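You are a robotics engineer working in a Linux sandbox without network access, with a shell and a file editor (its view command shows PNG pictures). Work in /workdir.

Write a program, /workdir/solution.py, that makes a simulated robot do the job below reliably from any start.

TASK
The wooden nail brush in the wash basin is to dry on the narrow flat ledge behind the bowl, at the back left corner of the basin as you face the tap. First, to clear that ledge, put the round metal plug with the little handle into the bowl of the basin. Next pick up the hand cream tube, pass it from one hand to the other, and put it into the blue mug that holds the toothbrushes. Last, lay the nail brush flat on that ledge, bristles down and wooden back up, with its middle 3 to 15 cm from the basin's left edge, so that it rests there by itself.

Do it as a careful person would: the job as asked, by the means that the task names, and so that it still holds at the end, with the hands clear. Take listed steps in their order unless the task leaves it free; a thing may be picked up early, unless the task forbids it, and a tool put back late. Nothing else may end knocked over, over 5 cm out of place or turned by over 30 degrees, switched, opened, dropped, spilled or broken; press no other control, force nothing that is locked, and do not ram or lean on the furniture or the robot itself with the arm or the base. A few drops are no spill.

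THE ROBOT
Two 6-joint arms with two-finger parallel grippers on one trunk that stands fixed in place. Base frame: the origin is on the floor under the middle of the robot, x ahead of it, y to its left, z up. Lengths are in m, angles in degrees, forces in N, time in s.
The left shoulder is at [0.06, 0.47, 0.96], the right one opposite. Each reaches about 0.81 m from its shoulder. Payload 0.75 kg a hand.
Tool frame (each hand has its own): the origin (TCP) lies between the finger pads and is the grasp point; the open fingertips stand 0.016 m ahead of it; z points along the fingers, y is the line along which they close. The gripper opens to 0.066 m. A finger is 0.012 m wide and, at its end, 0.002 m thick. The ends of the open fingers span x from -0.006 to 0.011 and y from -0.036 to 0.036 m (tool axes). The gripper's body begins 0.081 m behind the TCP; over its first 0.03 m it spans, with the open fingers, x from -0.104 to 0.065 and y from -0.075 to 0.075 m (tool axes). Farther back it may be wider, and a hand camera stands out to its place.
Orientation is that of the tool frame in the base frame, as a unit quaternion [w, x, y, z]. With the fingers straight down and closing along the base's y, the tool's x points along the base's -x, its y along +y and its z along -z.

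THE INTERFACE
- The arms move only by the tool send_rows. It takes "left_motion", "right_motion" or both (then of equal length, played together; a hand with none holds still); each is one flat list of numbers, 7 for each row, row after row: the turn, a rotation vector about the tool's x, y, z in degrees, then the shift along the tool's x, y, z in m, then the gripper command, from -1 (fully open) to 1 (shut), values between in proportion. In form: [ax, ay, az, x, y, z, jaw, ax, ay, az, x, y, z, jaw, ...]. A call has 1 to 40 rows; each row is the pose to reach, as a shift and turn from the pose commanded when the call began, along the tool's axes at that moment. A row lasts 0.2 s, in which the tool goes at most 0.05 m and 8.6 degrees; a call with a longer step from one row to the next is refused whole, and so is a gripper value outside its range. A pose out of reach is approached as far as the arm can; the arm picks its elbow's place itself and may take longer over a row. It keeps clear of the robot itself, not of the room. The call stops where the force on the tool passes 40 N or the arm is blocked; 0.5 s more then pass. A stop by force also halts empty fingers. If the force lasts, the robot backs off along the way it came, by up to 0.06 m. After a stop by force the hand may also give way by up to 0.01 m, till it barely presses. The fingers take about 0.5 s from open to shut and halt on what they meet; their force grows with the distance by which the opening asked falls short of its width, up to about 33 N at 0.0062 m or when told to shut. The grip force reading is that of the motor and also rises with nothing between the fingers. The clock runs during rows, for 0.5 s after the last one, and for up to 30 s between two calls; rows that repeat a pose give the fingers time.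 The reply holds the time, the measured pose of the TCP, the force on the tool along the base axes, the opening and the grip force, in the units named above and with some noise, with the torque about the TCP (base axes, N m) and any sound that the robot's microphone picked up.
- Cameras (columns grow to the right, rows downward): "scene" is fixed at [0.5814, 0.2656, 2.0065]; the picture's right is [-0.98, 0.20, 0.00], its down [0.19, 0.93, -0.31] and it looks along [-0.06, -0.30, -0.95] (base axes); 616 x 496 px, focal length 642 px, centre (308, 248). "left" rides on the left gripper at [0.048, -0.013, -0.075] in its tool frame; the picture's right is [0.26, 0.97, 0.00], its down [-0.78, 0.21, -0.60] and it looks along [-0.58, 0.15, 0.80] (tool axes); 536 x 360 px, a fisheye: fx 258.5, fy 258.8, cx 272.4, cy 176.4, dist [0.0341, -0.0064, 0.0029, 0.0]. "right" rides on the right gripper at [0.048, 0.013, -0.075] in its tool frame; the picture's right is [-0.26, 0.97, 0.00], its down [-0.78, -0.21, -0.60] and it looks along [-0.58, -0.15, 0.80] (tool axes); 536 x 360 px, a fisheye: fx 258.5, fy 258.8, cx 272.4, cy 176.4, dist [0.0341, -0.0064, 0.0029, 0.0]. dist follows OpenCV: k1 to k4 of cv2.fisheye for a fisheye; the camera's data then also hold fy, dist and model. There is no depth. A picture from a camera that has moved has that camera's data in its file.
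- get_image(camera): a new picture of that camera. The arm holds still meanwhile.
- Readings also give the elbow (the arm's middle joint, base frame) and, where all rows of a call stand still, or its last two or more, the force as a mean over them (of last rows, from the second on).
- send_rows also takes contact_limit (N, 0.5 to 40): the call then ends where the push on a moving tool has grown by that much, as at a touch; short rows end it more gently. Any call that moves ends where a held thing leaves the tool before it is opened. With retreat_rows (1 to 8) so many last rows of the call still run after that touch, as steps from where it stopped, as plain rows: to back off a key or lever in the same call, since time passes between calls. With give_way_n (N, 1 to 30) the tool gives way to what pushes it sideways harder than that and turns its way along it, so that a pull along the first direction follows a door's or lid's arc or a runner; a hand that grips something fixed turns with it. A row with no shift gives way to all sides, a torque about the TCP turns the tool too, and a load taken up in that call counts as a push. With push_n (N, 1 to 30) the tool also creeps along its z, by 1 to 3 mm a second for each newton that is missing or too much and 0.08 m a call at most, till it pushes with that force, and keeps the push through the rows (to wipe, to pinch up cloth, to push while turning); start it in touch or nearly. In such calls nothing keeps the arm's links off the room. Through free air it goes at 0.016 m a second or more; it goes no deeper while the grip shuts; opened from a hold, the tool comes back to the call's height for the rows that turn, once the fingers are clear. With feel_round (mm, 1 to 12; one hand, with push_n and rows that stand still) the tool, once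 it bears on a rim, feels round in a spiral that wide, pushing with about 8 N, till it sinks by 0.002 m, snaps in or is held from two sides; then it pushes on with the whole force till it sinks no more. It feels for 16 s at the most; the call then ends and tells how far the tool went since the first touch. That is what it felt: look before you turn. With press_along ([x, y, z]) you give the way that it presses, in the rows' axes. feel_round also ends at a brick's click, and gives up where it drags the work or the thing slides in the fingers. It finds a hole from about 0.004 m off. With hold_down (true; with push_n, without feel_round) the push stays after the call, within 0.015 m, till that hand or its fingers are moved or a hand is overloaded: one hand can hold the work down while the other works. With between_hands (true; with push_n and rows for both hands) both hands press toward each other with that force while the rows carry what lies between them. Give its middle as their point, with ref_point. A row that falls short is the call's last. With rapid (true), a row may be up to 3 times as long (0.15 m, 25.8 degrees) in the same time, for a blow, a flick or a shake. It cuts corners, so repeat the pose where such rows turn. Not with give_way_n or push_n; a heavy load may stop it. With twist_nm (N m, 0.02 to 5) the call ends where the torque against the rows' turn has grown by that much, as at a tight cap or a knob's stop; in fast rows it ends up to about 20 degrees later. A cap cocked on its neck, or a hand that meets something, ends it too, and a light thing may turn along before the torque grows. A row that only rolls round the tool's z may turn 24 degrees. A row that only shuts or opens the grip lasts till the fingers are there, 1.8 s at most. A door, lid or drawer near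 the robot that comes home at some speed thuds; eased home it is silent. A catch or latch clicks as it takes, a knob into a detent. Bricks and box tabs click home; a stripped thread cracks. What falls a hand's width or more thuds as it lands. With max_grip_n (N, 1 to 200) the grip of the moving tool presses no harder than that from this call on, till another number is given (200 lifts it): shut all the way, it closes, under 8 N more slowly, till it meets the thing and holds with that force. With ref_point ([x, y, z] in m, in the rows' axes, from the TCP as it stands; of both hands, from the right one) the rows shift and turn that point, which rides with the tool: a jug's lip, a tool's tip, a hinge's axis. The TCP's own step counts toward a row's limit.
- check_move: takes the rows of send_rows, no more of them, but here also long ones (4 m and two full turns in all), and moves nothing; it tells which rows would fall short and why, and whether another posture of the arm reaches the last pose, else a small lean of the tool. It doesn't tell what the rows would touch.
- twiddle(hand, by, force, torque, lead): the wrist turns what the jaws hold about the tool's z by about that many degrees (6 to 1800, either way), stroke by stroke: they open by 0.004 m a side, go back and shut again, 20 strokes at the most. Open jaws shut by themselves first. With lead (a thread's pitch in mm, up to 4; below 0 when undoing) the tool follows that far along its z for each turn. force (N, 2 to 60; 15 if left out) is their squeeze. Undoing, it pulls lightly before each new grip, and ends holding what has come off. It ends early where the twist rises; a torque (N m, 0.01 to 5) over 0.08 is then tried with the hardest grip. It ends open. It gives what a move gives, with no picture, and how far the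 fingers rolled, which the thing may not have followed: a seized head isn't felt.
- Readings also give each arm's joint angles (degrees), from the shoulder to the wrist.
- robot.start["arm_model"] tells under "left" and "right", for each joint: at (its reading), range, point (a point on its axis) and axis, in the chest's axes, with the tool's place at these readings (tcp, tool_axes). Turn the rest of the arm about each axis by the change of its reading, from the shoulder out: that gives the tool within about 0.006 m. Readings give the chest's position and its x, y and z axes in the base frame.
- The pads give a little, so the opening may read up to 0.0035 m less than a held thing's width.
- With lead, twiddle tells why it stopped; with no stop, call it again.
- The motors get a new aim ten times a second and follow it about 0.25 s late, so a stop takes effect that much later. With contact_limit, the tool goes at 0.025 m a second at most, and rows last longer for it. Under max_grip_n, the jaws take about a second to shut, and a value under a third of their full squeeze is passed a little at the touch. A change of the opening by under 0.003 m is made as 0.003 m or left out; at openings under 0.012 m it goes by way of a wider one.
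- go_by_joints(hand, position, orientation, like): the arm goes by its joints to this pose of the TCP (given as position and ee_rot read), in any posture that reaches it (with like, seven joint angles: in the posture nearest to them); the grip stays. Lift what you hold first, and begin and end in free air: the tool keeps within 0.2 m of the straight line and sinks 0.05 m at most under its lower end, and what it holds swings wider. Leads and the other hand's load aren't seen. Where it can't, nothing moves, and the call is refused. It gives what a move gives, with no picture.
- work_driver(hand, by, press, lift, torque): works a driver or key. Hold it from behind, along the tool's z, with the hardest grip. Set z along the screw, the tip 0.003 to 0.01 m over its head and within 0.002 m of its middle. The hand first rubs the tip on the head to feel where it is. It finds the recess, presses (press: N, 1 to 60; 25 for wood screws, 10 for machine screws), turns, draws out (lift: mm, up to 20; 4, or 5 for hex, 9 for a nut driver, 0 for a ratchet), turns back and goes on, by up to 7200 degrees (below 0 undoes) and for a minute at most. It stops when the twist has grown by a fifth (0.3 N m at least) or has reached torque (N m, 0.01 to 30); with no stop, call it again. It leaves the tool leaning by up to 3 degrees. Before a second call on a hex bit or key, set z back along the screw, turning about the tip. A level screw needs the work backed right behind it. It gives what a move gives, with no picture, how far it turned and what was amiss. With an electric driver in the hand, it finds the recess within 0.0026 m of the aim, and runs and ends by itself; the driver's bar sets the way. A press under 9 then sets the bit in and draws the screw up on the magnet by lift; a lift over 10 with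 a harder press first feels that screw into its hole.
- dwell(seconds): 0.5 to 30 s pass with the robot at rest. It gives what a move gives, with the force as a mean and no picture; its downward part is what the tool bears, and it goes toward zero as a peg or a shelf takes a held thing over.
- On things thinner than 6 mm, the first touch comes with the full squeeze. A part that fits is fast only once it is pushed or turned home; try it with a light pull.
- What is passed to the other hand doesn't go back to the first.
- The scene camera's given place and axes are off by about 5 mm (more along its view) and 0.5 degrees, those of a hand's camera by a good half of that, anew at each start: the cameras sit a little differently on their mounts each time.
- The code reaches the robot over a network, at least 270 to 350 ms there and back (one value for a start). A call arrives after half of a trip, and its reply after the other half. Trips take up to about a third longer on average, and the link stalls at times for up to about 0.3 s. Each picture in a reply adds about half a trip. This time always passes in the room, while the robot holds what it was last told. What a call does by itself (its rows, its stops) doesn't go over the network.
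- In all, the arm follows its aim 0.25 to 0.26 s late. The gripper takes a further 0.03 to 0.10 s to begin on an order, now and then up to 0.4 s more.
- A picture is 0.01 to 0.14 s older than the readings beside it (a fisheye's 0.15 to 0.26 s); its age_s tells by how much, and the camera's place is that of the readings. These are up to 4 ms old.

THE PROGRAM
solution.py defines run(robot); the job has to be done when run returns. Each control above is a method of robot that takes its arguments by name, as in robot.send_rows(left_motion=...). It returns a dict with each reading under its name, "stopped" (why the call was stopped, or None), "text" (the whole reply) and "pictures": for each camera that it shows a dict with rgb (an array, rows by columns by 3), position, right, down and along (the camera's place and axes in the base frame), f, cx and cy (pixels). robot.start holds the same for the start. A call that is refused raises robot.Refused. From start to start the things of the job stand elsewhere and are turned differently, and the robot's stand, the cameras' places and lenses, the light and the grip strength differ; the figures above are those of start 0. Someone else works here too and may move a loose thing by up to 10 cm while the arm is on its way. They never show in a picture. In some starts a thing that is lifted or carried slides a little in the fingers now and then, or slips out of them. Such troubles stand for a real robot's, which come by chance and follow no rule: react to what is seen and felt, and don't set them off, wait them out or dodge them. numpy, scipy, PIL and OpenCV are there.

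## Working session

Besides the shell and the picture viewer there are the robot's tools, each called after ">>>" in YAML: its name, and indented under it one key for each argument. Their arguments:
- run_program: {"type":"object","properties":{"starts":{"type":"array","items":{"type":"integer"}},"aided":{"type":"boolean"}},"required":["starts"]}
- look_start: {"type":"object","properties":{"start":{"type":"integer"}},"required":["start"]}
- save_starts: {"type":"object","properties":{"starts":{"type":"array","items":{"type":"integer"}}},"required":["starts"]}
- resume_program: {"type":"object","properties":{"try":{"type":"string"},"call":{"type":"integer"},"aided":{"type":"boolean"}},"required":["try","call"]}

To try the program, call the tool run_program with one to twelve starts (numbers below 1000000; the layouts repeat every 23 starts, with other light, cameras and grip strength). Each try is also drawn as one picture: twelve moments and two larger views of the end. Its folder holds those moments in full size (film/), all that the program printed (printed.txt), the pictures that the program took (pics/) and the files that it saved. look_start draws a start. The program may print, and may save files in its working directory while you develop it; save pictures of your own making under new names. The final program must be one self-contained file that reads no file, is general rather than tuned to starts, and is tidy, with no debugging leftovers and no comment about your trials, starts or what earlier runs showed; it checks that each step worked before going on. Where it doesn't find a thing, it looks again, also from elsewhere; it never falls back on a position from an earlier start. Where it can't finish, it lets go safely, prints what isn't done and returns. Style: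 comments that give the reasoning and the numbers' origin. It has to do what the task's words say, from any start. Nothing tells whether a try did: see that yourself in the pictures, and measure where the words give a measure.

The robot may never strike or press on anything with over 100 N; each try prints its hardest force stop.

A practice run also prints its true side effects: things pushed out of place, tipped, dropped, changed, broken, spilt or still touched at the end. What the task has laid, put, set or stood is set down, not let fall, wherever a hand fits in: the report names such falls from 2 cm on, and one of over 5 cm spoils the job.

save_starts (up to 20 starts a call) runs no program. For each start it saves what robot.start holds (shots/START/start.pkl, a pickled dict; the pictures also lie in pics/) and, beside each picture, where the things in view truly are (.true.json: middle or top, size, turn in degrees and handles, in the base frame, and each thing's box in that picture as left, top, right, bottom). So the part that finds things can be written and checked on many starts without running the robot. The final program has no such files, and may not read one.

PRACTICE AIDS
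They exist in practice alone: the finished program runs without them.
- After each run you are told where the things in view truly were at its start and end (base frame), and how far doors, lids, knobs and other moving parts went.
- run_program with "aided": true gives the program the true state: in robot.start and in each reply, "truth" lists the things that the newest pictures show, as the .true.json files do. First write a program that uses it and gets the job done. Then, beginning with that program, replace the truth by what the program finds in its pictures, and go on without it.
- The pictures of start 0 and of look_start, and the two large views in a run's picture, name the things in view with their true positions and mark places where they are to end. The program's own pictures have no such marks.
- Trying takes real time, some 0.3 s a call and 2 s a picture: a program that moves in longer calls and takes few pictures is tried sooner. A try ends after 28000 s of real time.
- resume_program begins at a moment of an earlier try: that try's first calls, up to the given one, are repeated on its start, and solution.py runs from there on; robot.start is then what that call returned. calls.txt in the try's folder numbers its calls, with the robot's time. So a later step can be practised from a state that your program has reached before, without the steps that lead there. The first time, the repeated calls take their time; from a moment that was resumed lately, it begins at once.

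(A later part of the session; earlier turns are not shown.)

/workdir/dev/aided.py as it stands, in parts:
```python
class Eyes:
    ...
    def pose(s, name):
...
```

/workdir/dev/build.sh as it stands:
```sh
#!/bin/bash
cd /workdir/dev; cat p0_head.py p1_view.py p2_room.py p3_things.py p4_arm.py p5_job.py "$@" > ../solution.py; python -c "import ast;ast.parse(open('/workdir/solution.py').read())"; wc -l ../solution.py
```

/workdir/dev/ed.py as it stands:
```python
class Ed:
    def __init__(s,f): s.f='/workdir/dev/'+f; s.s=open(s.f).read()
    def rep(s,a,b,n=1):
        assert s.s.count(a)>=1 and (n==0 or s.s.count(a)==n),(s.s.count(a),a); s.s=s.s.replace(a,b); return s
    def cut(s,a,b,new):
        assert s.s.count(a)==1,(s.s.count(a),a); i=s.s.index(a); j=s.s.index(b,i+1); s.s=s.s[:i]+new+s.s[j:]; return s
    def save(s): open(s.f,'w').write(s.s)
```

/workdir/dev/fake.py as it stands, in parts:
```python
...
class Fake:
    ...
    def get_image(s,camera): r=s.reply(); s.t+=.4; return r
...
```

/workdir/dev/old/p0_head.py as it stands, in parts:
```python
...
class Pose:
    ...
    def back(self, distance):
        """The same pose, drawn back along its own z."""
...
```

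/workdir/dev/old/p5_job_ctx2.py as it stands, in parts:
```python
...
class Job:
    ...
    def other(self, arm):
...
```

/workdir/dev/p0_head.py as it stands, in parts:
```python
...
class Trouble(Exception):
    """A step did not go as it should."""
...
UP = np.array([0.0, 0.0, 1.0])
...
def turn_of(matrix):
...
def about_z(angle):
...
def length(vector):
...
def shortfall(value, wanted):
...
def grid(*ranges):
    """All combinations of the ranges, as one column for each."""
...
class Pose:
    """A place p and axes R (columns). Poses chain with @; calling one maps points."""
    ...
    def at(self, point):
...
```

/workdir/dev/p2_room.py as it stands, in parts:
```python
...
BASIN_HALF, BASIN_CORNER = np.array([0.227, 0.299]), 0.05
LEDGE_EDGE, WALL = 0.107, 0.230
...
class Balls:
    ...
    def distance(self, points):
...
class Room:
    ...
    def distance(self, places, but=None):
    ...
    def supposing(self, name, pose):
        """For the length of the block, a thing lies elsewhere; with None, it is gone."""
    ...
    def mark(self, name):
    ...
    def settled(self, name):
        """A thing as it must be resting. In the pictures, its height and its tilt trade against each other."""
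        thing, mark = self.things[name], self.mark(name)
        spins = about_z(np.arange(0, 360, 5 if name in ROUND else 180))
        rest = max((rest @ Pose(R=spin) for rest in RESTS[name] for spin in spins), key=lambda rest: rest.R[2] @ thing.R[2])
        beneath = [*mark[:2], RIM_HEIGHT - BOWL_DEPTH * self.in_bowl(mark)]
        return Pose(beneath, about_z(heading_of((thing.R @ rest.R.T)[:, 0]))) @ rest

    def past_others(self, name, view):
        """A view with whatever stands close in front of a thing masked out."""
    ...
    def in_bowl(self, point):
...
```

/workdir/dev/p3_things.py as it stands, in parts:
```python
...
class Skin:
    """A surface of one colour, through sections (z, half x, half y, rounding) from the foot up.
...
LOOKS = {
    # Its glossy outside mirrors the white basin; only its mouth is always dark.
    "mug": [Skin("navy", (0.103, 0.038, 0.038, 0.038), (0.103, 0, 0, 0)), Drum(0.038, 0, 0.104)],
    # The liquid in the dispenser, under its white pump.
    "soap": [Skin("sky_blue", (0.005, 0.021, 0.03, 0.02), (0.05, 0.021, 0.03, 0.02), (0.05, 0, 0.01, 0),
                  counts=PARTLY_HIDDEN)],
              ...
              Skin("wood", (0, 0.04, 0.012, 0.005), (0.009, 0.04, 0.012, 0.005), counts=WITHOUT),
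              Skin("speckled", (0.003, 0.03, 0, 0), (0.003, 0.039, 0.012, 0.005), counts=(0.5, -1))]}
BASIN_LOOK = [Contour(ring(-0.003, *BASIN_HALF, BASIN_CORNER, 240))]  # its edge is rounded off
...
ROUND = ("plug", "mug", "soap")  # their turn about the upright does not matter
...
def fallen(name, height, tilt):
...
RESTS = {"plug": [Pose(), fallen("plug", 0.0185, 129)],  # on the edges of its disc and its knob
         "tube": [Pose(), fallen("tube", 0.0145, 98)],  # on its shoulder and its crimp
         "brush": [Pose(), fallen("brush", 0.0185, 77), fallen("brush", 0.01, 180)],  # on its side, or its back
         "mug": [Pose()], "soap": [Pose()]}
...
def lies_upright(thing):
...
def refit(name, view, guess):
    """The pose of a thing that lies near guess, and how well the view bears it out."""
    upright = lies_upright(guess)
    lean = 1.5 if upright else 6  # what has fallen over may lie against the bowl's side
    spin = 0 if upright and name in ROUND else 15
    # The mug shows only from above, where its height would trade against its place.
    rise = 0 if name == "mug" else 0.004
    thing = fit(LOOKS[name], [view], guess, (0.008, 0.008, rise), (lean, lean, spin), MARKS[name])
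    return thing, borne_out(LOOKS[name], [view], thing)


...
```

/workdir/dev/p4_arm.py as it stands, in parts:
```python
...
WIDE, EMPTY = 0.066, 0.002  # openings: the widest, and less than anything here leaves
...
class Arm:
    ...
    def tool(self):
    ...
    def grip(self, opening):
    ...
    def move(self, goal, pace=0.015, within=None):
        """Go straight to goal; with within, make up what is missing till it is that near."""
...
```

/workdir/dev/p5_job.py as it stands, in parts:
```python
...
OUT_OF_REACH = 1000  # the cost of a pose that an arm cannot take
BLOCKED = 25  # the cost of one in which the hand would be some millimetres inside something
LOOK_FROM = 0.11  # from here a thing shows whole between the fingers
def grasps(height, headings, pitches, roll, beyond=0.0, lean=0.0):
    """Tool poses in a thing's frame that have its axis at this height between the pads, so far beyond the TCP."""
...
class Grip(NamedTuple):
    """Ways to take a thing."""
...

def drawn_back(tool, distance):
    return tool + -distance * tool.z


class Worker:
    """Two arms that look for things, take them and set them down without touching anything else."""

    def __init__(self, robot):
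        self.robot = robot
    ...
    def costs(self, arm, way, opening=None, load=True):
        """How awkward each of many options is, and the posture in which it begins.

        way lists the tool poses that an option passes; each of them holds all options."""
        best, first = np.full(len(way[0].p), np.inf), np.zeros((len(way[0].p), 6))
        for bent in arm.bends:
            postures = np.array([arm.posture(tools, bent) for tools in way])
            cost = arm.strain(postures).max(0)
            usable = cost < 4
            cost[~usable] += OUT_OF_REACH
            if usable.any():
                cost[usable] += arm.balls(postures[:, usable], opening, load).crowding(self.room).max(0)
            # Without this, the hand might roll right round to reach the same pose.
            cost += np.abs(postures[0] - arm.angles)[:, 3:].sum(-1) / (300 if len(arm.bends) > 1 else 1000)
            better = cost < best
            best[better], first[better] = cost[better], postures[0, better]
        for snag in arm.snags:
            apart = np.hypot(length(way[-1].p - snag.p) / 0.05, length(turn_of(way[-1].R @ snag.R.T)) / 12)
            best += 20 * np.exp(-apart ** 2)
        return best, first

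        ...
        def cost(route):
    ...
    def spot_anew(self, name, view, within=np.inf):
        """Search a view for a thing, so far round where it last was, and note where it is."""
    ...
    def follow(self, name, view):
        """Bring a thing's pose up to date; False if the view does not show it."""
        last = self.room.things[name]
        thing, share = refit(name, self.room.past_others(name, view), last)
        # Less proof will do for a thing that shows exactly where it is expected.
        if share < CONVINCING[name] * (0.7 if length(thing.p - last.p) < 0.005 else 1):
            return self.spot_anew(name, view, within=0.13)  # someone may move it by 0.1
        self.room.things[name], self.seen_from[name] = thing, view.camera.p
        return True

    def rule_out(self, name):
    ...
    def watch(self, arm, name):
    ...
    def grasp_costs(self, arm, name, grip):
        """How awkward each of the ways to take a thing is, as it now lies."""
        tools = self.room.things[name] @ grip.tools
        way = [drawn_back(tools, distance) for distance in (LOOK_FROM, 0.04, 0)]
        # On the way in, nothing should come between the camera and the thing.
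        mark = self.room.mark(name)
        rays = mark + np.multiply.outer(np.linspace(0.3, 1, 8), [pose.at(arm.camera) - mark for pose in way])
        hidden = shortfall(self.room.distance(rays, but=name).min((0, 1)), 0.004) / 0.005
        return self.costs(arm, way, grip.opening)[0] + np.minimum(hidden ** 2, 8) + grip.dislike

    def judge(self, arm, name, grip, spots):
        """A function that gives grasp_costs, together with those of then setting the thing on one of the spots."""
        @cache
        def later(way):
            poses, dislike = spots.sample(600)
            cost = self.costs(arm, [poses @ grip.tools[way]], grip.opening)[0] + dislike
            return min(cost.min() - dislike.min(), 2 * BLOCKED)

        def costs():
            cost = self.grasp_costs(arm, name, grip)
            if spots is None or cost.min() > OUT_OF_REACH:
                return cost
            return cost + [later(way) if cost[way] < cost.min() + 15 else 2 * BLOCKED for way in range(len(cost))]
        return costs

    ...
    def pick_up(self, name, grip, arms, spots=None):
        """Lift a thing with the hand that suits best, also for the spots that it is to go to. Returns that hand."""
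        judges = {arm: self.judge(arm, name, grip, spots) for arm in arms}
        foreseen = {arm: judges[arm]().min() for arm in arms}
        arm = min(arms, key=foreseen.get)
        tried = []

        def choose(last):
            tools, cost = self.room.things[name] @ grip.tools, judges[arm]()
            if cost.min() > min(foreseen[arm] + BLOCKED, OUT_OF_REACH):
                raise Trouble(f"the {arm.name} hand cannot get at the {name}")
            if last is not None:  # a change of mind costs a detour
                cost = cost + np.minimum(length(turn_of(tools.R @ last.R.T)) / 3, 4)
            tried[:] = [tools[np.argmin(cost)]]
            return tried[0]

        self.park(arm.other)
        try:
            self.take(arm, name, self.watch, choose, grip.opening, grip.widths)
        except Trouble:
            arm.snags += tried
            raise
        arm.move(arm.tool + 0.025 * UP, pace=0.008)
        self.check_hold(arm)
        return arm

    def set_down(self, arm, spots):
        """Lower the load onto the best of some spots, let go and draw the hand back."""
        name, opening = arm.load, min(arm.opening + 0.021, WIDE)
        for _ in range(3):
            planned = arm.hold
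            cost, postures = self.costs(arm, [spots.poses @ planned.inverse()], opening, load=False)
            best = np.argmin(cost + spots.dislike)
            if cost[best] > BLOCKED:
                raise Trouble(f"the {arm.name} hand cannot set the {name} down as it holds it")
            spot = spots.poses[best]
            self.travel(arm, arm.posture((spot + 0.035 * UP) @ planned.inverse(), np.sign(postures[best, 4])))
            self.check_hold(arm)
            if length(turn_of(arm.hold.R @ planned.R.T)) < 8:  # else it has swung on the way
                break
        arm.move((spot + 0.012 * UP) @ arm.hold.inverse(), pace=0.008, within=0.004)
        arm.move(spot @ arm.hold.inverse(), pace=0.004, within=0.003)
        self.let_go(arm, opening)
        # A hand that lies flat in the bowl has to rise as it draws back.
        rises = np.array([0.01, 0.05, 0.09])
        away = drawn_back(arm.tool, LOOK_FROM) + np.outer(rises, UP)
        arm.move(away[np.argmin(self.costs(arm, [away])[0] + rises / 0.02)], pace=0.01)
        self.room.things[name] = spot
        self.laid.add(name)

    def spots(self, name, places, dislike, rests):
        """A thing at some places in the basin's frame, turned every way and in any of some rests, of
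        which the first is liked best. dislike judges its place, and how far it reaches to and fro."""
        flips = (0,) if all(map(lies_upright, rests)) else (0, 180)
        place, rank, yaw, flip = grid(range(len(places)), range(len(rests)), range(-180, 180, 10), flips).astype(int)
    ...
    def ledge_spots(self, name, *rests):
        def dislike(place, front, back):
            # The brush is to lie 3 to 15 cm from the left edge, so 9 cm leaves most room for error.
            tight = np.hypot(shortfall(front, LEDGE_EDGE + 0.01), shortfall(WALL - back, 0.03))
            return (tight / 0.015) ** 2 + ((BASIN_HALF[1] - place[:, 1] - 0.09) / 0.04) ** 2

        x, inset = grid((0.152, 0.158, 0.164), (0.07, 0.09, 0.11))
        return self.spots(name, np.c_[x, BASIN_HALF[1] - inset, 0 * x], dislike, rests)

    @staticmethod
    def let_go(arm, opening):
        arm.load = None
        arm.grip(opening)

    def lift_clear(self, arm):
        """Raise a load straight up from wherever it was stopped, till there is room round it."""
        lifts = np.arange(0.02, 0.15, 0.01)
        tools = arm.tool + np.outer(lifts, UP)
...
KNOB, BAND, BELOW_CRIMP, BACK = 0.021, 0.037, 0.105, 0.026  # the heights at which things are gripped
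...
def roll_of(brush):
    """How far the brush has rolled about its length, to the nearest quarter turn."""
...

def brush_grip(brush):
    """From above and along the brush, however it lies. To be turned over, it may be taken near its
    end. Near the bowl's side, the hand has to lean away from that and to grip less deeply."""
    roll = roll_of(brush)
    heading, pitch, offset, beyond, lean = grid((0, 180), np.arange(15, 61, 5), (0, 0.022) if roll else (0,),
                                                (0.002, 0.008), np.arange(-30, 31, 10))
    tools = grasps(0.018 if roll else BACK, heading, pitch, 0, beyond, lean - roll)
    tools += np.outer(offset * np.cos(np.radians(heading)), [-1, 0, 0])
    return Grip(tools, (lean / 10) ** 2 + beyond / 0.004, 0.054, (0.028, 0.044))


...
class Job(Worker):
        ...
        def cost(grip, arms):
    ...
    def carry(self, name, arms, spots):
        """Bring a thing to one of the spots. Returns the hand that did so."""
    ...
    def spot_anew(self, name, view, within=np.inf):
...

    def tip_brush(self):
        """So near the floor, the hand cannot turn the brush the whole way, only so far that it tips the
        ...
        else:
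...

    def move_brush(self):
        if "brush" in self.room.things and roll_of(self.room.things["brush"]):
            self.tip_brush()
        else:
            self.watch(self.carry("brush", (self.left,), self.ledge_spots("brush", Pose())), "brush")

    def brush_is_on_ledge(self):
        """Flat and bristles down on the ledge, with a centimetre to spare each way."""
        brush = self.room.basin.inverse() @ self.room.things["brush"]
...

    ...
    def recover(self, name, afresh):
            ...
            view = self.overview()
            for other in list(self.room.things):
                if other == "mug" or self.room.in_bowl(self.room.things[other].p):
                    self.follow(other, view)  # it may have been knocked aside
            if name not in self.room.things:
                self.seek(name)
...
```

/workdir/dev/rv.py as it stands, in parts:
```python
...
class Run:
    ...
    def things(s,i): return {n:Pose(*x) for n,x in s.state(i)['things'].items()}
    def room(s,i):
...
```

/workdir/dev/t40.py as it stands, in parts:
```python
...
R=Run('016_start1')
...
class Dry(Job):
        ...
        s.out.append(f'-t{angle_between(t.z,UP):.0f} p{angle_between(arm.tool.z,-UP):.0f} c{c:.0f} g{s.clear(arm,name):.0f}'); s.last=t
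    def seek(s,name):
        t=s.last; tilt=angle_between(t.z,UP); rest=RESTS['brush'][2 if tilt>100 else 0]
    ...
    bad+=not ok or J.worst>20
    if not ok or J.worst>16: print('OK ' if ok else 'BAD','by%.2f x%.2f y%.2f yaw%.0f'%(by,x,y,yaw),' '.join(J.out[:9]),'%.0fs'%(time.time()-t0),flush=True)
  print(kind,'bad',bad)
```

```bash
cd /workdir/dev; export OMP_NUM_THREADS=1 OPENBLAS_NUM_THREADS=1; python t47.py 019_start20 tube 89 150; python t47.py 019_start6 tube 88 135;  python rv.py /tmp/a.png 2 1.2 019_start6:372,379,330,335
```

```text
89 s 96 (6,1,-2) t97 0.75 | (4,-56,-2) t99 0.47
92 l 96 (2,-1,1) t100 0.80 | (3,-59,7) t92 0.57
95 l 96 (3,-1,2) t99 0.84 | (0,-60,3) t93 0.68
97 l 96 (3,-1,-0) t97 0.85 | (-1,-58,-2) t102 0.69
101 s 96 (6,1,-1) t97 0.76 | (4,-56,-2) t99 0.47
104 l 96 (3,-0,-1) t101 0.74 | (-2,-55,-1) t100 0.42
106 l 96 (4,1,0) t100 0.73 | (3,-62,8) t81 0.65
110 l 96 (3,-0,1) t98 0.61 | (3,-60,4) t88 0.62
112 l 96 (-4,-56,-5) t98 0.56 | (1,0,-0) t94 0.83
116 s 96 (5,1,-2) t97 0.73 | (5,-56,-2) t99 0.48
118 r 96 (4,2,8) t94 0.79 | (-5,-51,-5) t106 0.54
120 r 96 (1,3,1) t100 0.82 | (-5,-52,-3) t99 0.56
122 r 96 (2,2,2) t99 0.82 | (-4,-52,-4) t100 0.57
124 r 96 (-1,2,-2) t99 0.76 | (0,-55,-0) t96 0.57
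127 r 96 (1,2,3) t96 0.79 | (-0,-56,1) t90 0.50
129 r 96 (1,2,1) t100 0.83 | (7,-61,10) t85 0.53
131 r 96 (-0,3,-0) t100 0.89 | (9,-60,12) t83 0.56
133 r 96 (5,3,3) t96 0.86 | (9,-59,11) t83 0.57
136 r 96 (3,2,8) t94 0.78 | (-6,-51,-8) t107 0.54
139 r 96 (1,2,3) t96 0.77 | (1,-58,3) t91 0.52
142 r 96 (2,2,3) t96 0.79 | (-2,-56,-2) t93 0.50
145 r 96 (2,2,2) t96 0.78 | (1,-58,2) t92 0.50
147 r 96 (1,3,0) t100 0.76 | (4,-58,6) t87 0.55
150 r 96 (4,2,8) t95 0.79 | (-2,-54,-3) t102 0.54
88 s 96 (-9,-3,-0) t95 0.74 | (-14,50,-8) t109 0.44
91 r 96 (2,0,-1) t94 0.86 | (-4,46,-14) t119 0.64
93 r 96 (-1,4,-5) t98 0.85 | (-5,38,-6) t115 0.76
96 s 96 (-9,-2,1) t95 0.74 | (-14,51,-7) t109 0.44
99 r 96 (1,-2,1) t93 0.73 | (-5,58,2) t88 0.45
102 r 96 (-0,-1,-3) t98 0.71 | (-4,48,-10) t111 0.72
105 r 96 (-2,43,-10) t118 0.67 | (1,-5,2) t93 0.81
108 r 96 (0,-3,-3) t97 0.68 | (-3,50,-10) t110 0.73
111 r 96 (-1,43,-10) t119 0.68 | (1,-6,4) t93 0.79
114 r 96 (1,-2,-2) t96 0.70 | (-2,47,-9) t111 0.72
117 r 96 (-6,40,-10) t116 0.66 | (2,-1,-1) t96 0.81
119 r 96 (0,-3,1) t94 0.80 | (-6,41,-7) t113 0.78
121 r 96 (0,-2,-2) t100 0.71 | (-8,45,-8) t110 0.79
123 r 96 (-10,48,-9) t108 0.79 | (-0,-4,1) t96 0.71
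126 r 96 (-0,47,-9) t109 0.75 | (1,-9,-0) t96 0.62
128 r 96 (-1,61,-8) t101 0.74 | (0,-13,2) t95 0.58
131 r 96 (-4,42,-12) t118 0.63 | (2,-6,5) t93 0.78
134 r 96 (3,1,-6) t102 0.68 | (1,43,-8) t111 0.76
```

View /tmp/a.png

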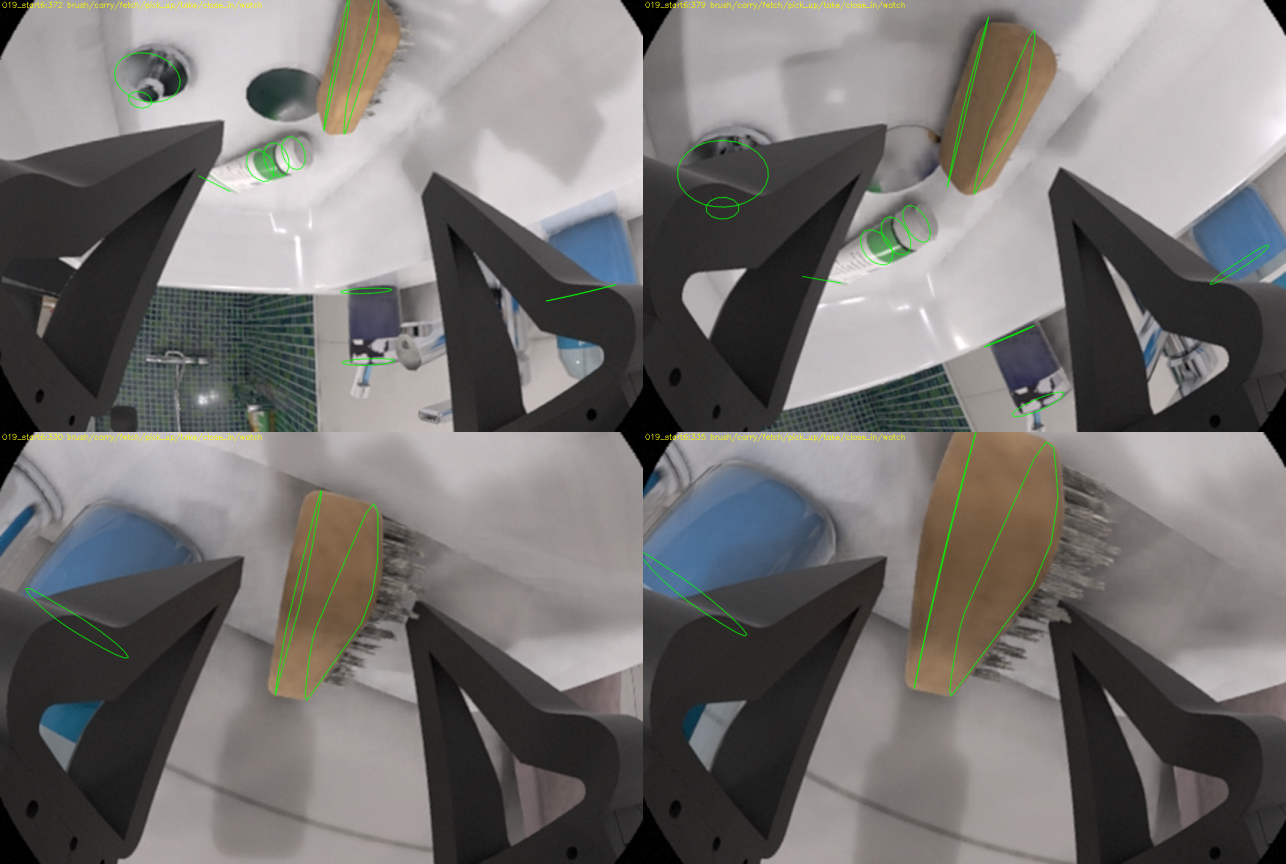

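```bash
cd /workdir/dev; export OMP_NUM_THREADS=1 OPENBLAS_NUM_THREADS=1; cat t37.py; cat > /tmp/e.py <<'EOF'
import sys; sys.path.insert(0,'/workdir/dev')
from ed import Ed
e=Ed('p3_things.py')
e.rep('''Skin("speckled", (0.003, 0.03, 0, 0), (0.003, 0.039, 0.012, 0.005), counts=(0.5, -1))]}''',
'''Skin("speckled", (0.003, 0.03, 0, 0), (0.003, 0.039, 0.012, 0.005), (0.01, 0.039, 0.012, 0.005),
                   counts=(0.5, -1))]}''')
e.rep("lean = 1.5 if upright else 6  #","lean = 1.5 if upright else 3  #")
e.save()
EOF
python /tmp/e.py; python t47.py 019_start6 brush 298 398;  python t47.py 018_start10 brush 1 398 | cut -c1-36
```

```text
from rv import *
from common import tr
import sys
def cls(t): return 90*round(angle_between(t.z,UP)/90)
for run in sys.argv[1:]:
    R=Run(run); out=[]
    for i in R.pics():
        T=tr(R.L[i][1]).get('nail brush')
        if not T or any(x['load']=='brush' for x in R.state(i)['arms'].values()): continue
        tag=R.L[i][0]
        if not('brush' in tag or 'lookouts' in tag): continue
        v=R.view(i); room=R.room(i); c=np.array(T['centre'])
        if v.cam!='scene' and (length(c-v.camera.p)>.5 or v.read('open_view',v.project(c[None])[None])[0,0]<.5): continue
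        sp=room.spots('brush'); t=locate('brush',v,sp,[])
        if t is None: out.append(f'{i}{v.cam[0]}:{T["tilt"]:.0f}>None'); continue
        e=(t.at(.017*UP)-c)*1000; out.append(f'{i}{v.cam[0]}:{T["tilt"]:.0f}>{angle_between(t.z,UP):.0f} s{borne_out(LOOKS["brush"],[v],t):.2f} e{length(e):.0f} y{wrap(heading_of(t.x)-T["yaw"],180):.0f}')
    print(run,' | '.join(out),flush=True)
299 s 180 (-6,-4,0) t179 0.67 | (-6,-4,0) t179 0.67
302 l 180 (1,6,2) t177 0.82 | (1,6,2) t177 0.82
304 l 180 (3,6,3) t178 0.81 | (3,6,3) t178 0.81
306 l 180 (5,1,1) t179 0.86 | (5,1,1) t179 0.86
308 l 180 (4,8,2) t179 0.78 | (4,8,2) t179 0.78
321 s 77 (-3,-3,1) t79 0.79 | (-3,-15,-0) t84 0.04
324 l 77 (1,-3,-0) t79 0.83 | (6,-15,-4) t82 0.37
326 l 77 (3,-3,0) t79 0.85 | (8,-14,-4) t79 0.43
328 l 77 (3,-3,1) t79 0.88 | (11,-13,-6) t80 0.46
330 l 77 (3,-4,0) t76 0.90 | (13,-13,-8) t75 0.50
333 l 77 (4,-5,1) t77 0.89 | (11,-14,-8) t76 0.54
335 l 77 (4,-5,1) t77 0.88 | (10,-13,-7) t72 0.59
347 s 77 (-4,-2,0) t78 0.73 | (-16,-7,0) t82 0.42
349 l 77 (0,1,-1) t78 0.84 | (-10,-6,-3) t78 0.53
351 l 77 (0,-1,0) t78 0.87 | (-7,-10,-4) t82 0.48
353 l 77 (2,-1,-0) t78 0.87 | (-7,-9,-4) t81 0.52
355 l 77 (3,-2,0) t77 0.90 | (-4,-10,-6) t78 0.54
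357 l 77 (4,-2,1) t76 0.92 | (-5,-6,3) t81 0.51
370 s 77 (-18,-4,0) t81 0.44 | (-5,-1,0) t78 0.70
372 l 77 (-0,5,-1) t77 0.84 | (-14,2,2) t76 0.53
374 l 77 (0,4,0) t77 0.85 | (-15,3,4) t75 0.57
377 l 77 (-2,5,-1) t76 0.81 | (-17,2,-0) t71 0.55
379 l 77 (-3,6,3) t78 0.74 | (-20,1,2) t65 0.56
383 s 77 (-5,-1,1) t78 0.70 | (-18,-4,1) t81 0.44
385 l 77 (-0,3,-2) t77 0.85 | (-15,2,2) t76 0.57
387 l 77 (1,2,-0) t76 0.83 | (-14,1,5) t75 0.58
390 l 77 (0,1,-1) t77 0.86 | (-15,-1,-1) t71 0.54
392 l 77 (1,1,-0) t76 0.84 | (-14,-2,0) t70 0.54
395 l 77 (0,3,-1) t76 0.77 | (-17,-0,-3) t68 0.41
397 l 77 (0,2,2) t77 0.76 | (-18,-2,-2) t64 0.36
4 l 0 (0,1,0) t0 0.00 | (0,1,0) t0 0
6 l 0 (0,1,0) t0 0.00 | (0,1,0) t0 0
8 l 0 (0,1,0) t0 0.00 | (0,1,0) t0 0
10 l 0 (0,1,0) t0 0.00 | (0,1,0) t0 
12 l 0 (0,1,0) t0 0.00 | (0,1,0) t0 
14 l 0 (0,1,0) t0 0.00 | (0,1,0) t0 
17 l 0 (0,1,0) t0 0.00 | (0,1,0) t0 
20 l 0 (6,4,3) t0 1.11 | (6,4,3) t0 
27 l 0 (3,4,2) t0 0.83 | (3,4,2) t0 
29 l 0 (3,4,0) t0 0.00 | (3,4,0) t0 
31 l 0 (3,4,0) t0 0.00 | (3,4,0) t0 
33 l 0 (3,4,0) t0 0.00 | (3,4,0) t0 
35 l 0 (3,4,0) t0 0.00 | (3,4,0) t0 
41 r 0 (0,-1,-1) t0 0.85 | (0,-1,-1)
43 r 0 (-0,-2,-0) t0 0.70 | (-0,-2,-
45 r 0 (-0,-2,0) t0 0.00 | (-0,-2,0)
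47 r 0 (-0,-2,0) t0 0.00 | (-0,-2,0)
49 r 0 (-0,-2,0) t0 0.00 | (-0,-2,0)
54 r 0 (-0,-2,0) t0 0.00 | (-0,-2,0)
58 r 0 (-0,-2,0) t0 0.00 | (-0,-2,0)
60 r 0 (-0,-2,0) t0 0.00 | (-0,-2,0)
62 r 0 (-0,-2,0) t0 0.00 | (-0,-2,0)
66 r 0 (-0,-2,0) t0 0.00 | (-0,-2,0)
71 l 0 (-0,4,0) t1 0.86 | (-0,4,0) t
73 l 0 (2,6,1) t1 0.85 | (2,6,1) t1 
75 l 0 (2,4,2) t1 0.87 | (2,4,2) t1 
77 l 0 (2,5,3) t1 0.86 | (2,5,3) t1 
88 l 0 (0,1,0) t0 0.85 | (0,1,0) t0 
```

```bash
cd /workdir/dev; export OMP_NUM_THREADS=1 OPENBLAS_NUM_THREADS=1; (timeout 500 python t37.py 019_start6 > /tmp/o1 &  timeout 500 python t37.py 017_start4 015_start15 018_start9 018_start8 016_start2 > /tmp/o2; wait); cat /tmp/o1 /tmp/o2
```

```text
019_start6 18s:0>0 s0.78 e5 y-1 | 73s:0>0 s0.78 e6 y-0 | 88s:0>0 s0.78 e6 y-0 | 286l:0>2 s0.87 e5 y0 | 288l:0>2 s0.86 e4 y1 | 290l:0>2 s0.84 e5 y0 | 292l:0>0 s0.84 e5 y3 | 299s:180>179 s0.67 e7 y-0 | 302l:180>177 s0.84 e3 y-2 | 304l:180>178 s0.84 e3 y-0 | 306l:180>178 s0.85 e6 y4 | 308l:180>0 s1.00 e84 y-64 | 321s:77>79 s0.79 e4 y-1 | 324l:77>78 s0.84 e7 y-1 | 326l:77>77 s0.86 e9 y-2 | 328l:77>78 s0.89 e5 y-1 | 330l:77>74 s0.92 e10 y-2 | 333l:77>77 s0.89 e6 y-1 | 335l:77>78 s0.91 e7 y0 | 347s:77>78 s0.73 e5 y-1 | 349l:77>77 s0.87 e6 y-0 | 351l:77>76 s0.88 e5 y-1 | 353l:77>77 s0.89 e3 y-1 | 355l:77>78 s0.90 e3 y-1 | 357l:77>72 s0.91 e6 y-1 | 370s:77>78 s0.70 e5 y-1 | 372l:77>77 s0.85 e4 y-1 | 374l:77>77 s0.86 e3 y-1 | 377l:77>76 s0.82 e5 y-2 | 379l:77>0 s0.75 e11 y-0 | 385l:77>77 s0.86 e4 y-1 | 387l:77>76 s0.84 e2 y-2 | 390l:77>77 s0.86 e2 y-2 | 392l:77>76 s0.85 e2 y-3 | 395l:77>0 s0.75 e9 y-1 | 397l:77>1 s0.77 e8 y-2 | 403l:77>76 s0.88 e5 y-1 | 405l:77>75 s0.86 e5 y-3 | 408l:77>77 s0.85 e3 y-2 | 410l:77>77 s0.87 e3 y-3 | 412l:77>1 s0.76 e5 y-1 | 418l:77>77 s0.86 e3 y-2 | 420l:77>76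 s0.88 e3 y-1 | 423l:77>77 s0.83 e3 y-2 | 426l:77>1 s0.69 e19 y-0 | 431l:77>76 s0.88 e5 y-1 | 433l:77>75 s0.86 e5 y-3 | 435l:77>75 s0.83 e3 y-1 | 438l:77>1 s0.75 e10 y-1 | 443l:77>77 s0.88 e5 y-2 | 445l:77>76 s0.86 e3 y-1 | 448l:77>75 s0.82 e4 y-1 | 452l:77>77 s0.79 e13 y0 | 456l:77>0 s0.76 e8 y-1
017_start4 14s:0>1 s0.74 e4 y-0 | 19l:0>0 s0.78 e1 y1 | 33l:0>0 s0.83 e2 y1 | 35s:0>1 s0.75 e4 y-0 | 71s:0>1 s0.74 e4 y-0 | 80l:0>1 s0.86 e3 y0 | 82l:0>2 s0.87 e4 y1 | 84l:0>1 s0.87 e4 y1 | 86l:0>0 s0.87 e4 y1 | 92s:90>79 s0.68 e4 y-0 | 94l:90>80 s0.83 e3 y1 | 96l:90>80 s0.81 e3 y1 | 98l:90>81 s0.80 e6 y2 | 100l:90>81 s0.83 e2 y-0 | 102l:90>77 s0.83 e9 y1 | 104l:90>77 s0.83 e9 y1 | 115l:180>179 s0.56 e8 y-1 | 116s:180>None | 120l:180>178 s0.69 e5 y-0 | 123r:180>177 s0.71 e7 y-1 | 127l:180>179 s0.76 e7 y0 | 130s:180>179 s0.60 e5 y-1 | 135l:180>179 s0.65 e4 y-0 | 138r:180>177 s0.74 e7 y-1 | 142l:180>178 s0.70 e7 y2 | 144l:180>177 s0.71 e7 y1 | 146l:180>179 s0.68 e8 y1 | 148l:180>178 s0.69 e8 y1 | 150l:180>177 s0.72 e9 y-2
015_start15 74l:0>1 s0.85 e4 y3 | 76l:0>1 s0.88 e5 y2 | 78l:0>0 s0.89 e5 y2 | 80l:0>1 s0.91 e6 y1 | 86s:180>180 s0.60 e10 y1 | 89l:180>178 s0.77 e11 y-0 | 92s:180>180 s0.60 e10 y1 | 95l:180>176 s0.77 e8 y-1 | 98s:180>180 s0.60 e10 y1 | 101l:180>177 s0.79 e12 y-0 | 104s:180>180 s0.60 e10 y1 | 107l:180>176 s0.76 e8 y-1 | 110s:180>179 s0.60 e10 y1 | 113l:180>176 s0.78 e13 y-1
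018_start9 75l:0>1 s0.87 e1 y-0 | 77l:0>2 s0.88 e2 y0 | 79l:0>1 s0.86 e3 y1 | 81l:0>1 s0.90 e3 y0 | 92l:0>1 s0.86 e1 y-0
018_start8 72l:0>1 s0.88 e2 y-1 | 74l:0>1 s0.89 e3 y0 | 76l:0>1 s0.89 e4 y0 | 78l:0>0 s0.90 e5 y-0 | 89l:0>1 s0.87 e2 y-0
016_start2 85l:0>1 s0.85 e1 y1 | 87l:0>1 s0.88 e3 y1 | 89l:0>2 s0.88 e3 y1 | 91l:0>1 s0.89 e3 y3 | 97s:0>1 s0.71 e5 y0 | 99l:0>1 s0.86 e2 y1 | 101l:0>2 s0.87 e3 y1 | 103l:0>1 s0.84 e2 y2 | 105l:0>1 s0.88 e2 y3 | 116l:0>0 s0.84 e3 y-0
```

```bash
cd /workdir/dev; export OMP_NUM_THREADS=1 OPENBLAS_NUM_THREADS=1; cat > /tmp/e.py <<'EOF'
import sys; sys.path.insert(0,'/workdir/dev')
from ed import Ed
e=Ed('p3_things.py')
e.rep('''fallen("brush", 0.0185, 77), fallen("brush", 0.01, 180)],  # on its side, or its back''','''fallen("brush", 0.018, 82), fallen("brush", 0.01, 180)],  # on its side or its back''')
e.save()
e=Ed('p2_room.py')
e.rep('''        spins = about_z(np.arange(0, 360, 5 if name in ROUND else 180))
        rest = max((rest @ Pose(R=spin) for rest in RESTS[name] for spin in spins), key=lambda rest: rest.R[2] @ thing.R[2])
''','''        spins = about_z(np.arange(0, 360, 5 if name in ROUND else 180))
        rests = [rest @ Pose(R=spin) for rest in RESTS[name] for spin in spins]
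        rest = max(rests, key=lambda rest: rest.R[2] @ thing.R[2])
''')
e.save()
e=Ed('p5_job.py')
e.rep('''def drawn_back(tool, distance):
    return tool + -distance * tool.z
''','''def drawn_back(tool, distance):
    return tool + -distance * tool.z


def unlikeness(tools, other, shift):
    """Below 1 for the tool poses that are within about that shift and 12 degrees of another."""
    return np.hypot(length(tools.p - other.p) / shift, length(turn_of(tools.R @ other.R.T)) / 12)
''')
e.rep('''            apart = np.hypot(length(way[-1].p - snag.p) / 0.05, length(turn_of(way[-1].R @ snag.R.T)) / 12)
            best += 20 * np.exp(-apart ** 2)
''','''            best += 20 * np.exp(-unlikeness(way[-1], snag, 0.05) ** 2)
''')
e.rep('''        thing, share = refit(name, self.room.past_others(name, view), last)
''','''        guess = last if lies_upright(last) else self.room.settled(name)
        thing, share = refit(name, self.room.past_others(name, view), guess)
''')
e.cut('''        tools = self.room.things[name] @ grip.tools
        way = [drawn_back(tools, distance) for distance in (LOOK_FROM''','''    def judge(''','''        thing, mark = self.room.settled(name), self.room.mark(name)
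        way = [drawn_back(thing @ grip.tools, distance) for distance in (LOOK_FROM, 0.04, 0)]
        # On the way in, nothing should come between the camera and the thing.
        rays = mark + np.multiply.outer(np.linspace(0.3, 1, 8), [pose.at(arm.camera) - mark for pose in way])
        hidden = shortfall(self.room.distance(rays, but=name).min((0, 1)), 0.004) / 0.005
        with self.room.supposing(name, thing):
            return self.costs(arm, way, grip.opening)[0] + np.minimum(hidden ** 2, 8) + grip.dislike

''')
e.rep('''        arm = min(arms, key=foreseen.get)
        tried = []
''','''        arm = min(arms, key=foreseen.get)
        if foreseen[arm] > 8 * BLOCKED:
            self.rule_out(name)  # another camera may tell otherwise
            raise Trouble(f"there is no getting at the {name} where it seems to be")
        tried = []
''')
e.rep('''            if cost.min() > min(foreseen[arm] + BLOCKED, OUT_OF_REACH):
''','''            if cost.min() > 2 * foreseen[arm] + BLOCKED:
''')
e.rep('''                cost = cost + np.minimum(length(turn_of(tools.R @ last.R.T)) / 3, 4)
''','''                cost = cost + np.minimum(unlikeness(tools, last, 0.03), 1) * (4 + cost.min() / 2)
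''')
e.rep('''        # A hand that lies flat in the bowl has to rise as it draws back.
        rises = np.array([0.01, 0.05, 0.09])
        away = drawn_back(arm.tool, LOOK_FROM) + np.outer(rises, UP)
        arm.move(away[np.argmin(self.costs(arm, [away])[0] + rises / 0.02)], pace=0.01)
        self.room.things[name] = spot
        self.laid.add(name)
''','''        self.room.things[name] = spot
        self.laid.add(name)
        # A hand that lies flat in the bowl has to rise as it draws back.
        rises = np.array([0.01, 0.05, 0.09])
        way = [drawn_back(arm.tool, share * LOOK_FROM) + share * np.outer(rises, UP) for share in (0.15, 1)]
        arm.move(way[-1][np.argmin(self.costs(arm, way)[0] + rises / 0.02)], pace=0.01)
''')
e.rep('''    @staticmethod
    def let_go(''','''    def brink_spots(self, name, *rests):
        """With its middle only just on the ledge, and an end out over the bowl."""
        y = BASIN_HALF[1] - np.array([0.09, 0.11, 0.13])
        return self.spots(name, np.c_[0 * y + LEDGE_EDGE + 0.014, y, 0 * y], lambda place, front, back: 0 * front, rests)

    @staticmethod
    def let_go(''')
e.cut('def brush_grip(brush):','\n\nGRIPS =','''def brush_grip(brush):
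    """From above and along the brush, however it lies. To be turned over, it is taken by its end.
    Near the bowl's side, the hand has to lean away from that and to grip less deeply."""
    roll = roll_of(brush)
    heading, pitch, offset, beyond, lean = grid((0, 180), np.arange(15, 71 if roll else 61, 5), (0, 0.036) if roll else (0,),
                                                (0.002, 0.008), np.arange(-30, 31, 10))
    tools = grasps(0.018 if abs(roll) == 90 else BACK, heading, pitch, 0, beyond, lean - roll)
    tools += np.outer(offset * np.cos(np.radians(heading)), [-1, 0, 0])
    return Grip(tools, (lean / 10) ** 2 + beyond / 0.004, 0.054, (0.028, 0.044))
''')
e.cut('    def tip_brush(self):','    def brush_is_on_ledge','''    def move_brush(self):
        """A brush that has fallen over is righted by quarter turns, from its back by way of its side.
        Each puts one finger beneath it, which only finds room beyond the ledge's edge."""
        roll = abs(roll_of(self.room.things["brush"])) if "brush" in self.room.things else 0
        spots = self.brink_spots("brush", RESTS["brush"][roll // 180]) if roll else self.ledge_spots("brush", Pose())
        self.watch(self.carry("brush", (self.left,), spots), "brush")

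''')
e.rep('''            for other in list(self.room.things):
                if other == "mug" or self.room.in_bowl(self.room.things[other].p):
                    self.follow(other, view)  # it may have been knocked aside
''','''            for other in LOOKS:
                if other not in self.room.things:
                    self.spot_anew(other, view)
                elif other == "mug" or self.room.in_bowl(self.room.things[other].p):
                    self.follow(other, view)  # it may have been knocked aside
''')
e.save()
EOF
python /tmp/e.py; sed -i 's/^    def seek(s,name):/    def rule_out(s,name): pass\n    def seek(s,name):/' t40.py; sed -i "s/if not ok or J.worst>16: print/if len(sys.argv)>4 or not ok or J.worst>16: print/" t40.py;  (timeout 550 python t40.py b1 8 0 v > /tmp/o1 2>&1 &  timeout 550 python t40.py b2 8 0 v > /tmp/o2 2>&1; wait); cat /tmp/o1 /tmp/o2
```

```text
BAD by0.14 x0.42 y-0.15 yaw-174 l+b p15 c2 g6 [left hand cannot set the brush] 0s
OK  by0.04 x0.53 y0.17 yaw38 l+b p50 c1 g9 -t0 p84 c1 g3 l+b p51 c2 g5 -t0 p51 c0 g11 2s
OK  by0.14 x0.48 y0.18 yaw114 l+b p20 c1 g7 -t0 p81 c7 g3 l+b p36 c0 g7 -t0 p36 c0 g7 1s
OK  by0.04 x0.51 y-0.11 yaw131 l+b p36 c1 g4 -t0 p90 c1 g4 l+b p35 c0 g12 -t0 p35 c0 g12 1s
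OK  by-0.06 x0.39 y0.08 yaw53 l+b p25 c1 g7 -t0 p81 c1 g4 l+b p40 c0 g13 -t0 p40 c0 g12 1s
OK  by0.04 x0.50 y-0.03 yaw-131 r+b p20 c1 g7 -t82 p20 c1 g7 [brush had to be put aside firs] l+b p30 c1 g7 -t0 p81 c4 g3 l+b p51 c2 g5 -t0 p51 c0 g11 43s
BAD by0.04 x0.48 y-0.05 yaw34 l+b p23 c10 g-1 [left hand cannot set the brush] 0s
OK  by0.04 x0.41 y0.06 yaw-150 l+b p30 c1 g7 -t0 p81 c4 g3 l+b p51 c2 g5 -t0 p51 c0 g11 1s
b1 bad 2
BAD by0.14 x0.42 y-0.15 yaw-174 l+b p15 c19 g-2 [left hand cannot set the brush] 1s
OK  by0.04 x0.53 y0.17 yaw38 l+b p50 c8 g1 -t82 p95 c1 g5 l+b p36 c0 g8 -t0 p90 c2 g3 l+b p35 c0 g12 -t0 p35 c0 g12 3s
OK  by0.14 x0.51 y-0.11 yaw131 l+b p35 c12 g-1 -t82 p97 c1 g6 l+b p31 c0 g9 -t0 p90 c1 g3 l+b p30 c0 g12 -t0 p30 c0 g12 3s
OK  by0.04 x0.50 y0.06 yaw-42 l+b p30 c14 g-1 -t82 p97 c3 g2 l+b p31 c0 g7 -t0 p90 c2 g3 l+b p35 c0 g12 -t0 p35 c0 g12 2s
OK  by-0.01 x0.50 y-0.03 yaw-131 r+b p30 c13 g-1 -t180 p30 c12 g-1 [brush had to be put aside firs] l+b p50 c10 g1 -t82 p95 c1 g5 l+b p35 c0 g7 -t0 p82 c1 g4 l+b p35 c0 g12 -t0 p35 c0 g12 38s
OK  by0.14 x0.51 y0.02 yaw-68 l+b p50 c8 g1 -t82 p95 c0 g5 l+b p31 c0 g9 -t0 p90 c1 g3 l+b p30 c0 g12 -t0 p30 c0 g12 3s
BAD by-0.01 x0.54 y0.18 yaw-51 l+b p18 c32 g-7 [left hand cannot set the brush] 1s
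OK  by-0.01 x0.48 y-0.05 yaw34 r+b p35 c16 g-1 -t180 p35 c11 g-1 [brush had to be put aside firs] l+b p30 c12 g-1 -t82 p97 c5 g2 l+b p36 c0 g13 -t0 p90 c1 g4 l+b p35 c0 g12 -t0 p35 c0 g12 38s
b2 bad 2
```

```bash
cd /workdir/dev; export OMP_NUM_THREADS=1 OPENBLAS_NUM_THREADS=1; cat > /tmp/e.py <<'EOF'
import sys; sys.path.insert(0,'/workdir/dev')
from ed import Ed
e=Ed('p5_job.py')
e.rep("0.018 if abs(roll) == 90 else BACK","0.018 if roll else BACK")
e.save()
EOF
python /tmp/e.py
cat > mkres.sh <<'EOF'
#!/bin/bash
# mkres.sh 'steps' passed [more dev parts] : dev build for resume_program that only does some steps
cat > devresume.py <<EOT

STEPS, PASSED = "$1".split(), $2
_run2 = run
def run(robot):
    start = dict(robot.start); start['pictures'] = {}
    for c in ('scene', 'left', 'right'):
        r = robot.get_image(camera=c); start['pictures'][c] = r['pictures'][c]; start['truth'] = r.get('truth')
    class R:
        def __getattr__(s, n): return getattr(robot, n)
    w = R(); w.start = start; _run2(w)
_see, _survey = Job.see_to, Job.survey
def _see_to(self, name, *a): return _see(self, name, *a) if name in STEPS else True
def _surv(self):
    self.passed = PASSED
    for arm in self.arms: arm.jaw = WIDE
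    _survey(self)
    if 'plug' not in STEPS: self.laid.add('plug')
Job.see_to, Job.survey = _see_to, _surv
EOT
shift; shift; ./build.sh devwrap.py "$@" devresume.py
EOF
chmod +x mkres.sh; ./mkres.sh brush False; sed -n 294,300p ../runs/019_start6/calls.txt | cut -c1-150; python lg.py 019_start6 295 300 'nail brush'
```

```text
1878 ../solution.py
294 770.1 s send_rows
295 770.5 s get_image
296 778.0 s send_rows
297 785.3 s send_rows
298 785.6 s get_image
299 786.5 s get_image
300 799.2 s send_rows
295   img left move_brush/carry/fetch/pick_up/check_hold/check_hold [0.456, 0.081, 0.742] -88.0 1
296 778.0 send l 25 [0.578 0.173 0.86 ] [ 27  38  77  16  38 -28] F [-2  0 -8] w 0.0 
297 785.3 send l 32 [0.355 0.419 1.046] [ -8 -27 126  31  61 -61] F [11 -1  2] w 0.0 
298   img scene recover/overview [0.465, 0.002, 0.723] -82.0 180
299   img scene recover/seek/lookouts/overview [0.465, 0.002, 0.723] -82.0 180
```

>>> resume_program:
  try: "019_start6"
  call: 297
  aided: true

```text
start 6: the program ran to its end; ended at 956 s after 65 calls; force stops 0; side effects: none; picture: runs/020_start6/film.png
truly, at the start (base frame, m): plug middle [0.647, 0.254, 0.824], turned 165.0 degrees; wash basin top [0.467, -0.007, 0.706], turned -90.0 degrees; cream tube middle [0.695, 0.175, 0.874], turned 94.0 degrees; toothbrush mug middle [0.686, -0.222, 0.865], turned -90.0 degrees; nail brush middle [0.46, 0.08, 0.723], turned -90.0 degrees; basin ledge top [0.682, 0.203, 0.812], turned -90.0 degrees; basin tap middle [0.663, -0.007, 0.925], turned to -0.0 degrees (shut 0.0, open 28.0)
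truly, at the end (base frame, m): plug middle [0.388, -0.003, 0.718], turned 119.0 degrees; wash basin top [0.467, -0.007, 0.706], turned -90.0 degrees; cream tube middle [0.483, -0.099, 0.718], turned -28.0 degrees; toothbrush mug middle [0.686, -0.222, 0.865], turned -90.0 degrees; nail brush middle [0.664, 0.203, 0.829], turned -29.0 degrees; basin ledge top [0.682, 0.203, 0.812], turned -90.0 degrees; hand towel loop middle [0.703, 0.376, 1.033], turned -90.0 degrees; toothbrush middle [0.68, -0.236, 0.899], turned -90.0 degrees; toothbrush middle [0.692, -0.236, 0.9], turned -90.0 degrees; hand towel middle [0.695, 0.376, 0.754], its own corners [[0.699, 0.376, 1.007], [0.739, 0.318, 0.745], [0.677, 0.405, 0.55], [0.739, 0.385, 0.66]], 10% lying open
truly, parts that move: basin tap turns from 0 (shut) to 28 (open) degrees: -0 at the start, -0 to -0 on the way, -0 at the end; sea breeze hand soap pump slides from 0 (shut) to 12 (open) mm: -0 at the start, -0 to -0 on the way, -0 at the end; basin light switch turns from 0 (shut) to 7 (open) degrees: 7 at the start, 7 to 7 on the way, 7 at the end; pendant light switch turns from 0 (shut) to 7 (open) degrees: 7 at the start, 7 to 7 on the way, 7 at the end; extractor fan switch turns from 0 (shut) to 7 (open) degrees: -0 at the start, -0 to -0 on the way, -0 at the end
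Not done: the tube is not in the mug.
```

```bash
cd /workdir/dev; export OMP_NUM_THREADS=1 OPENBLAS_NUM_THREADS=1; python tl.py 020_start6 brush 3 70 v | cut -c1-130
```

```text
3    l (441,118,820) h-83 p50 w66 _see_to/move_brush/pick_up (465,2,723) y-82 t180
4    l (442,120,795) h-83 p49 w66 _see_to/move_brush/pick_up 
5 l _see_to/move_brush/pick_up/watch = est (2,5,3) t178 hz-147 hx98
6    l (457,76,764) h-84 p47 w54 _see_to/move_brush/pick_up/move 
7 l _see_to/move_brush/pick_up/watch = est (3,5,4) t178 hz-175 hx98
8    l (461,60,747) h-84 p45 w54 _see_to/move_brush/pick_up/move 
9 l _see_to/move_brush/pick_up/watch = est (4,5,4) t178 hz179 hx99
10    l (465,40,730) h-83 p45 w54 _see_to/move_brush/pick_up/move 
11 l _see_to/move_brush/pick_up/watch = est (3,3,4) t180 hz-11 hx97
12    l (465,40,730) h-82 p45 w36 _see_to/move_brush/pick_up/grip (466,2,723) y-82 t180
13    l (461,42,749) h-83 p44 w35 _see_to/move_brush/pick_up/move (462,4,743) y-83 t180
14 l _to/move_brush/pick_up/check_hold/check_hold (461,5,743) y-83 t180 est None
15    l (404,207,811) h53 p22 w35 _see_to/move_brush/set_down (413,189,778) y-61 t118
16    l (596,203,869) h25 p93 w35 _see_to/move_brush/set_down (626,191,868) y-21 t83
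17 l to/move_brush/set_down/check_hold/check_hold = est None
18    l (596,203,842) h24 p93 w35 _see_to/move_brush/set_down/move (626,193,841) y-21 t83
19    l (598,203,831) h25 p94 w35 _see_to/move_brush/set_down/move (627,193,830) y-20 t83
20    l (598,202,831) h25 p94 w56 see_to/move_brush/set_down/let_go/grip (628,195,830) y-20 t90
21    l (496,155,870) h25 p94 w56 _see_to/move_brush/set_down/move 
22 l _see_to/move_brush/watch = est (-3,-0,-1) t83 hz73 hx163
23    l (502,224,897) h-12 p54 w66 _see_to/move_brush/pick_up 
24 l _see_to/move_brush/pick_up/watch = est (-9,1,-3) t85 hz69 hx159
25    l (547,219,865) h-18 p55 w54 _see_to/move_brush/pick_up/move 
26 l _see_to/move_brush/pick_up/watch = est (-7,1,-2) t84 hz70 hx160
27    l (569,214,847) h-16 p53 w54 _see_to/move_brush/pick_up/move 
28 l _see_to/move_brush/pick_up/watch = est (-2,-2,-1) t87 hz67 hx157
29    l (593,208,834) h-20 p53 w54 _see_to/move_brush/pick_up/move 
30 l _see_to/move_brush/pick_up/watch = est (-0,-1,0) t87 hz70 hx160
31    l (594,208,834) h-21 p53 w33 _see_to/move_brush/pick_up/grip (628,195,830) y-21 t89
32    l (595,209,857) h-20 p53 w33 _see_to/move_brush/pick_up/move (628,196,853) y-21 t89
33 l _to/move_brush/pick_up/check_hold/check_hold (628,197,853) y-21 t89 est None
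34    l (606,203,857) h-17 p57 w33 see_to/move_brush/set_down/cross_wrist (639,190,854) y-22 t83
35    l (594,202,860) h30 p89 w33 _see_to/move_brush/set_down (627,203,856) y-6 t1
36 l to/move_brush/set_down/check_hold/check_hold = est None
37    l (591,204,840) h30 p90 w33 _see_to/move_brush/set_down/move (624,206,836) y-5 t1
38    l (593,201,833) h31 p90 w33 _see_to/move_brush/set_down/move (626,204,829) y-5 t0
39    l (593,201,832) h30 p90 w33 _see_to/move_brush/set_down/move (626,203,829) y-6 t0
40    l (593,201,832) h30 p90 w33 _see_to/move_brush/set_down/move 
41    l (591,204,826) h30 p88 w54 see_to/move_brush/set_down/let_go/grip 
42    l (494,148,872) h30 p89 w54 _see_to/move_brush/set_down/move 
43 l _see_to/move_brush/watch = est (5,0,5) t0 hz-13 hx175
44    l (570,209,939) h-5 p35 w66 _see_to/move_brush/pick_up 
45 l _see_to/move_brush/pick_up/watch = est (-4,1,-1) t0 hz-96 hx175
46    l (594,207,884) h-5 p35 w54 _see_to/move_brush/pick_up/move 
47 l _see_to/move_brush/pick_up/watch = est (-1,0,-1) t0 hz-86 hx175
48    l (612,205,860) h-5 p35 w54 _see_to/move_brush/pick_up/move 
49 l _see_to/move_brush/pick_up/watch = est (-1,0,-1) t1 hz-118 hx174
50    l (628,203,840) h-5 p35 w54 _see_to/move_brush/pick_up/move 
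51 l _see_to/move_brush/pick_up/watch = est (1,-0,-0) t2 hz-84 hx174
52    l (629,202,841) h-5 p35 w35 _see_to/move_brush/pick_up/grip 
53    l (628,205,862) h-4 p35 w35 _see_to/move_brush/pick_up/move (625,206,851) y-5 t1
54 l _to/move_brush/pick_up/check_hold/check_hold = est None
55    l (667,197,877) h-31 p36 w35 _see_to/move_brush/set_down (665,200,866) y-30 t1
56 l to/move_brush/set_down/check_hold/check_hold = est None
57    l (668,199,852) h-32 p36 w35 _see_to/move_brush/set_down/move (665,201,840) y-30 t2
58    l (667,200,842) h-32 p37 w35 _see_to/move_brush/set_down/move (665,202,830) y-30 t2
59    l (667,200,840) h-32 p36 w56 see_to/move_brush/set_down/let_go/grip (664,203,829) y-29 t0
60    l (611,234,938) h-32 p37 w56 _see_to/move_brush/set_down/move 
61 l _see_to/move_brush/watch = est (-4,-1,-2) t0 hz140 hx151
```

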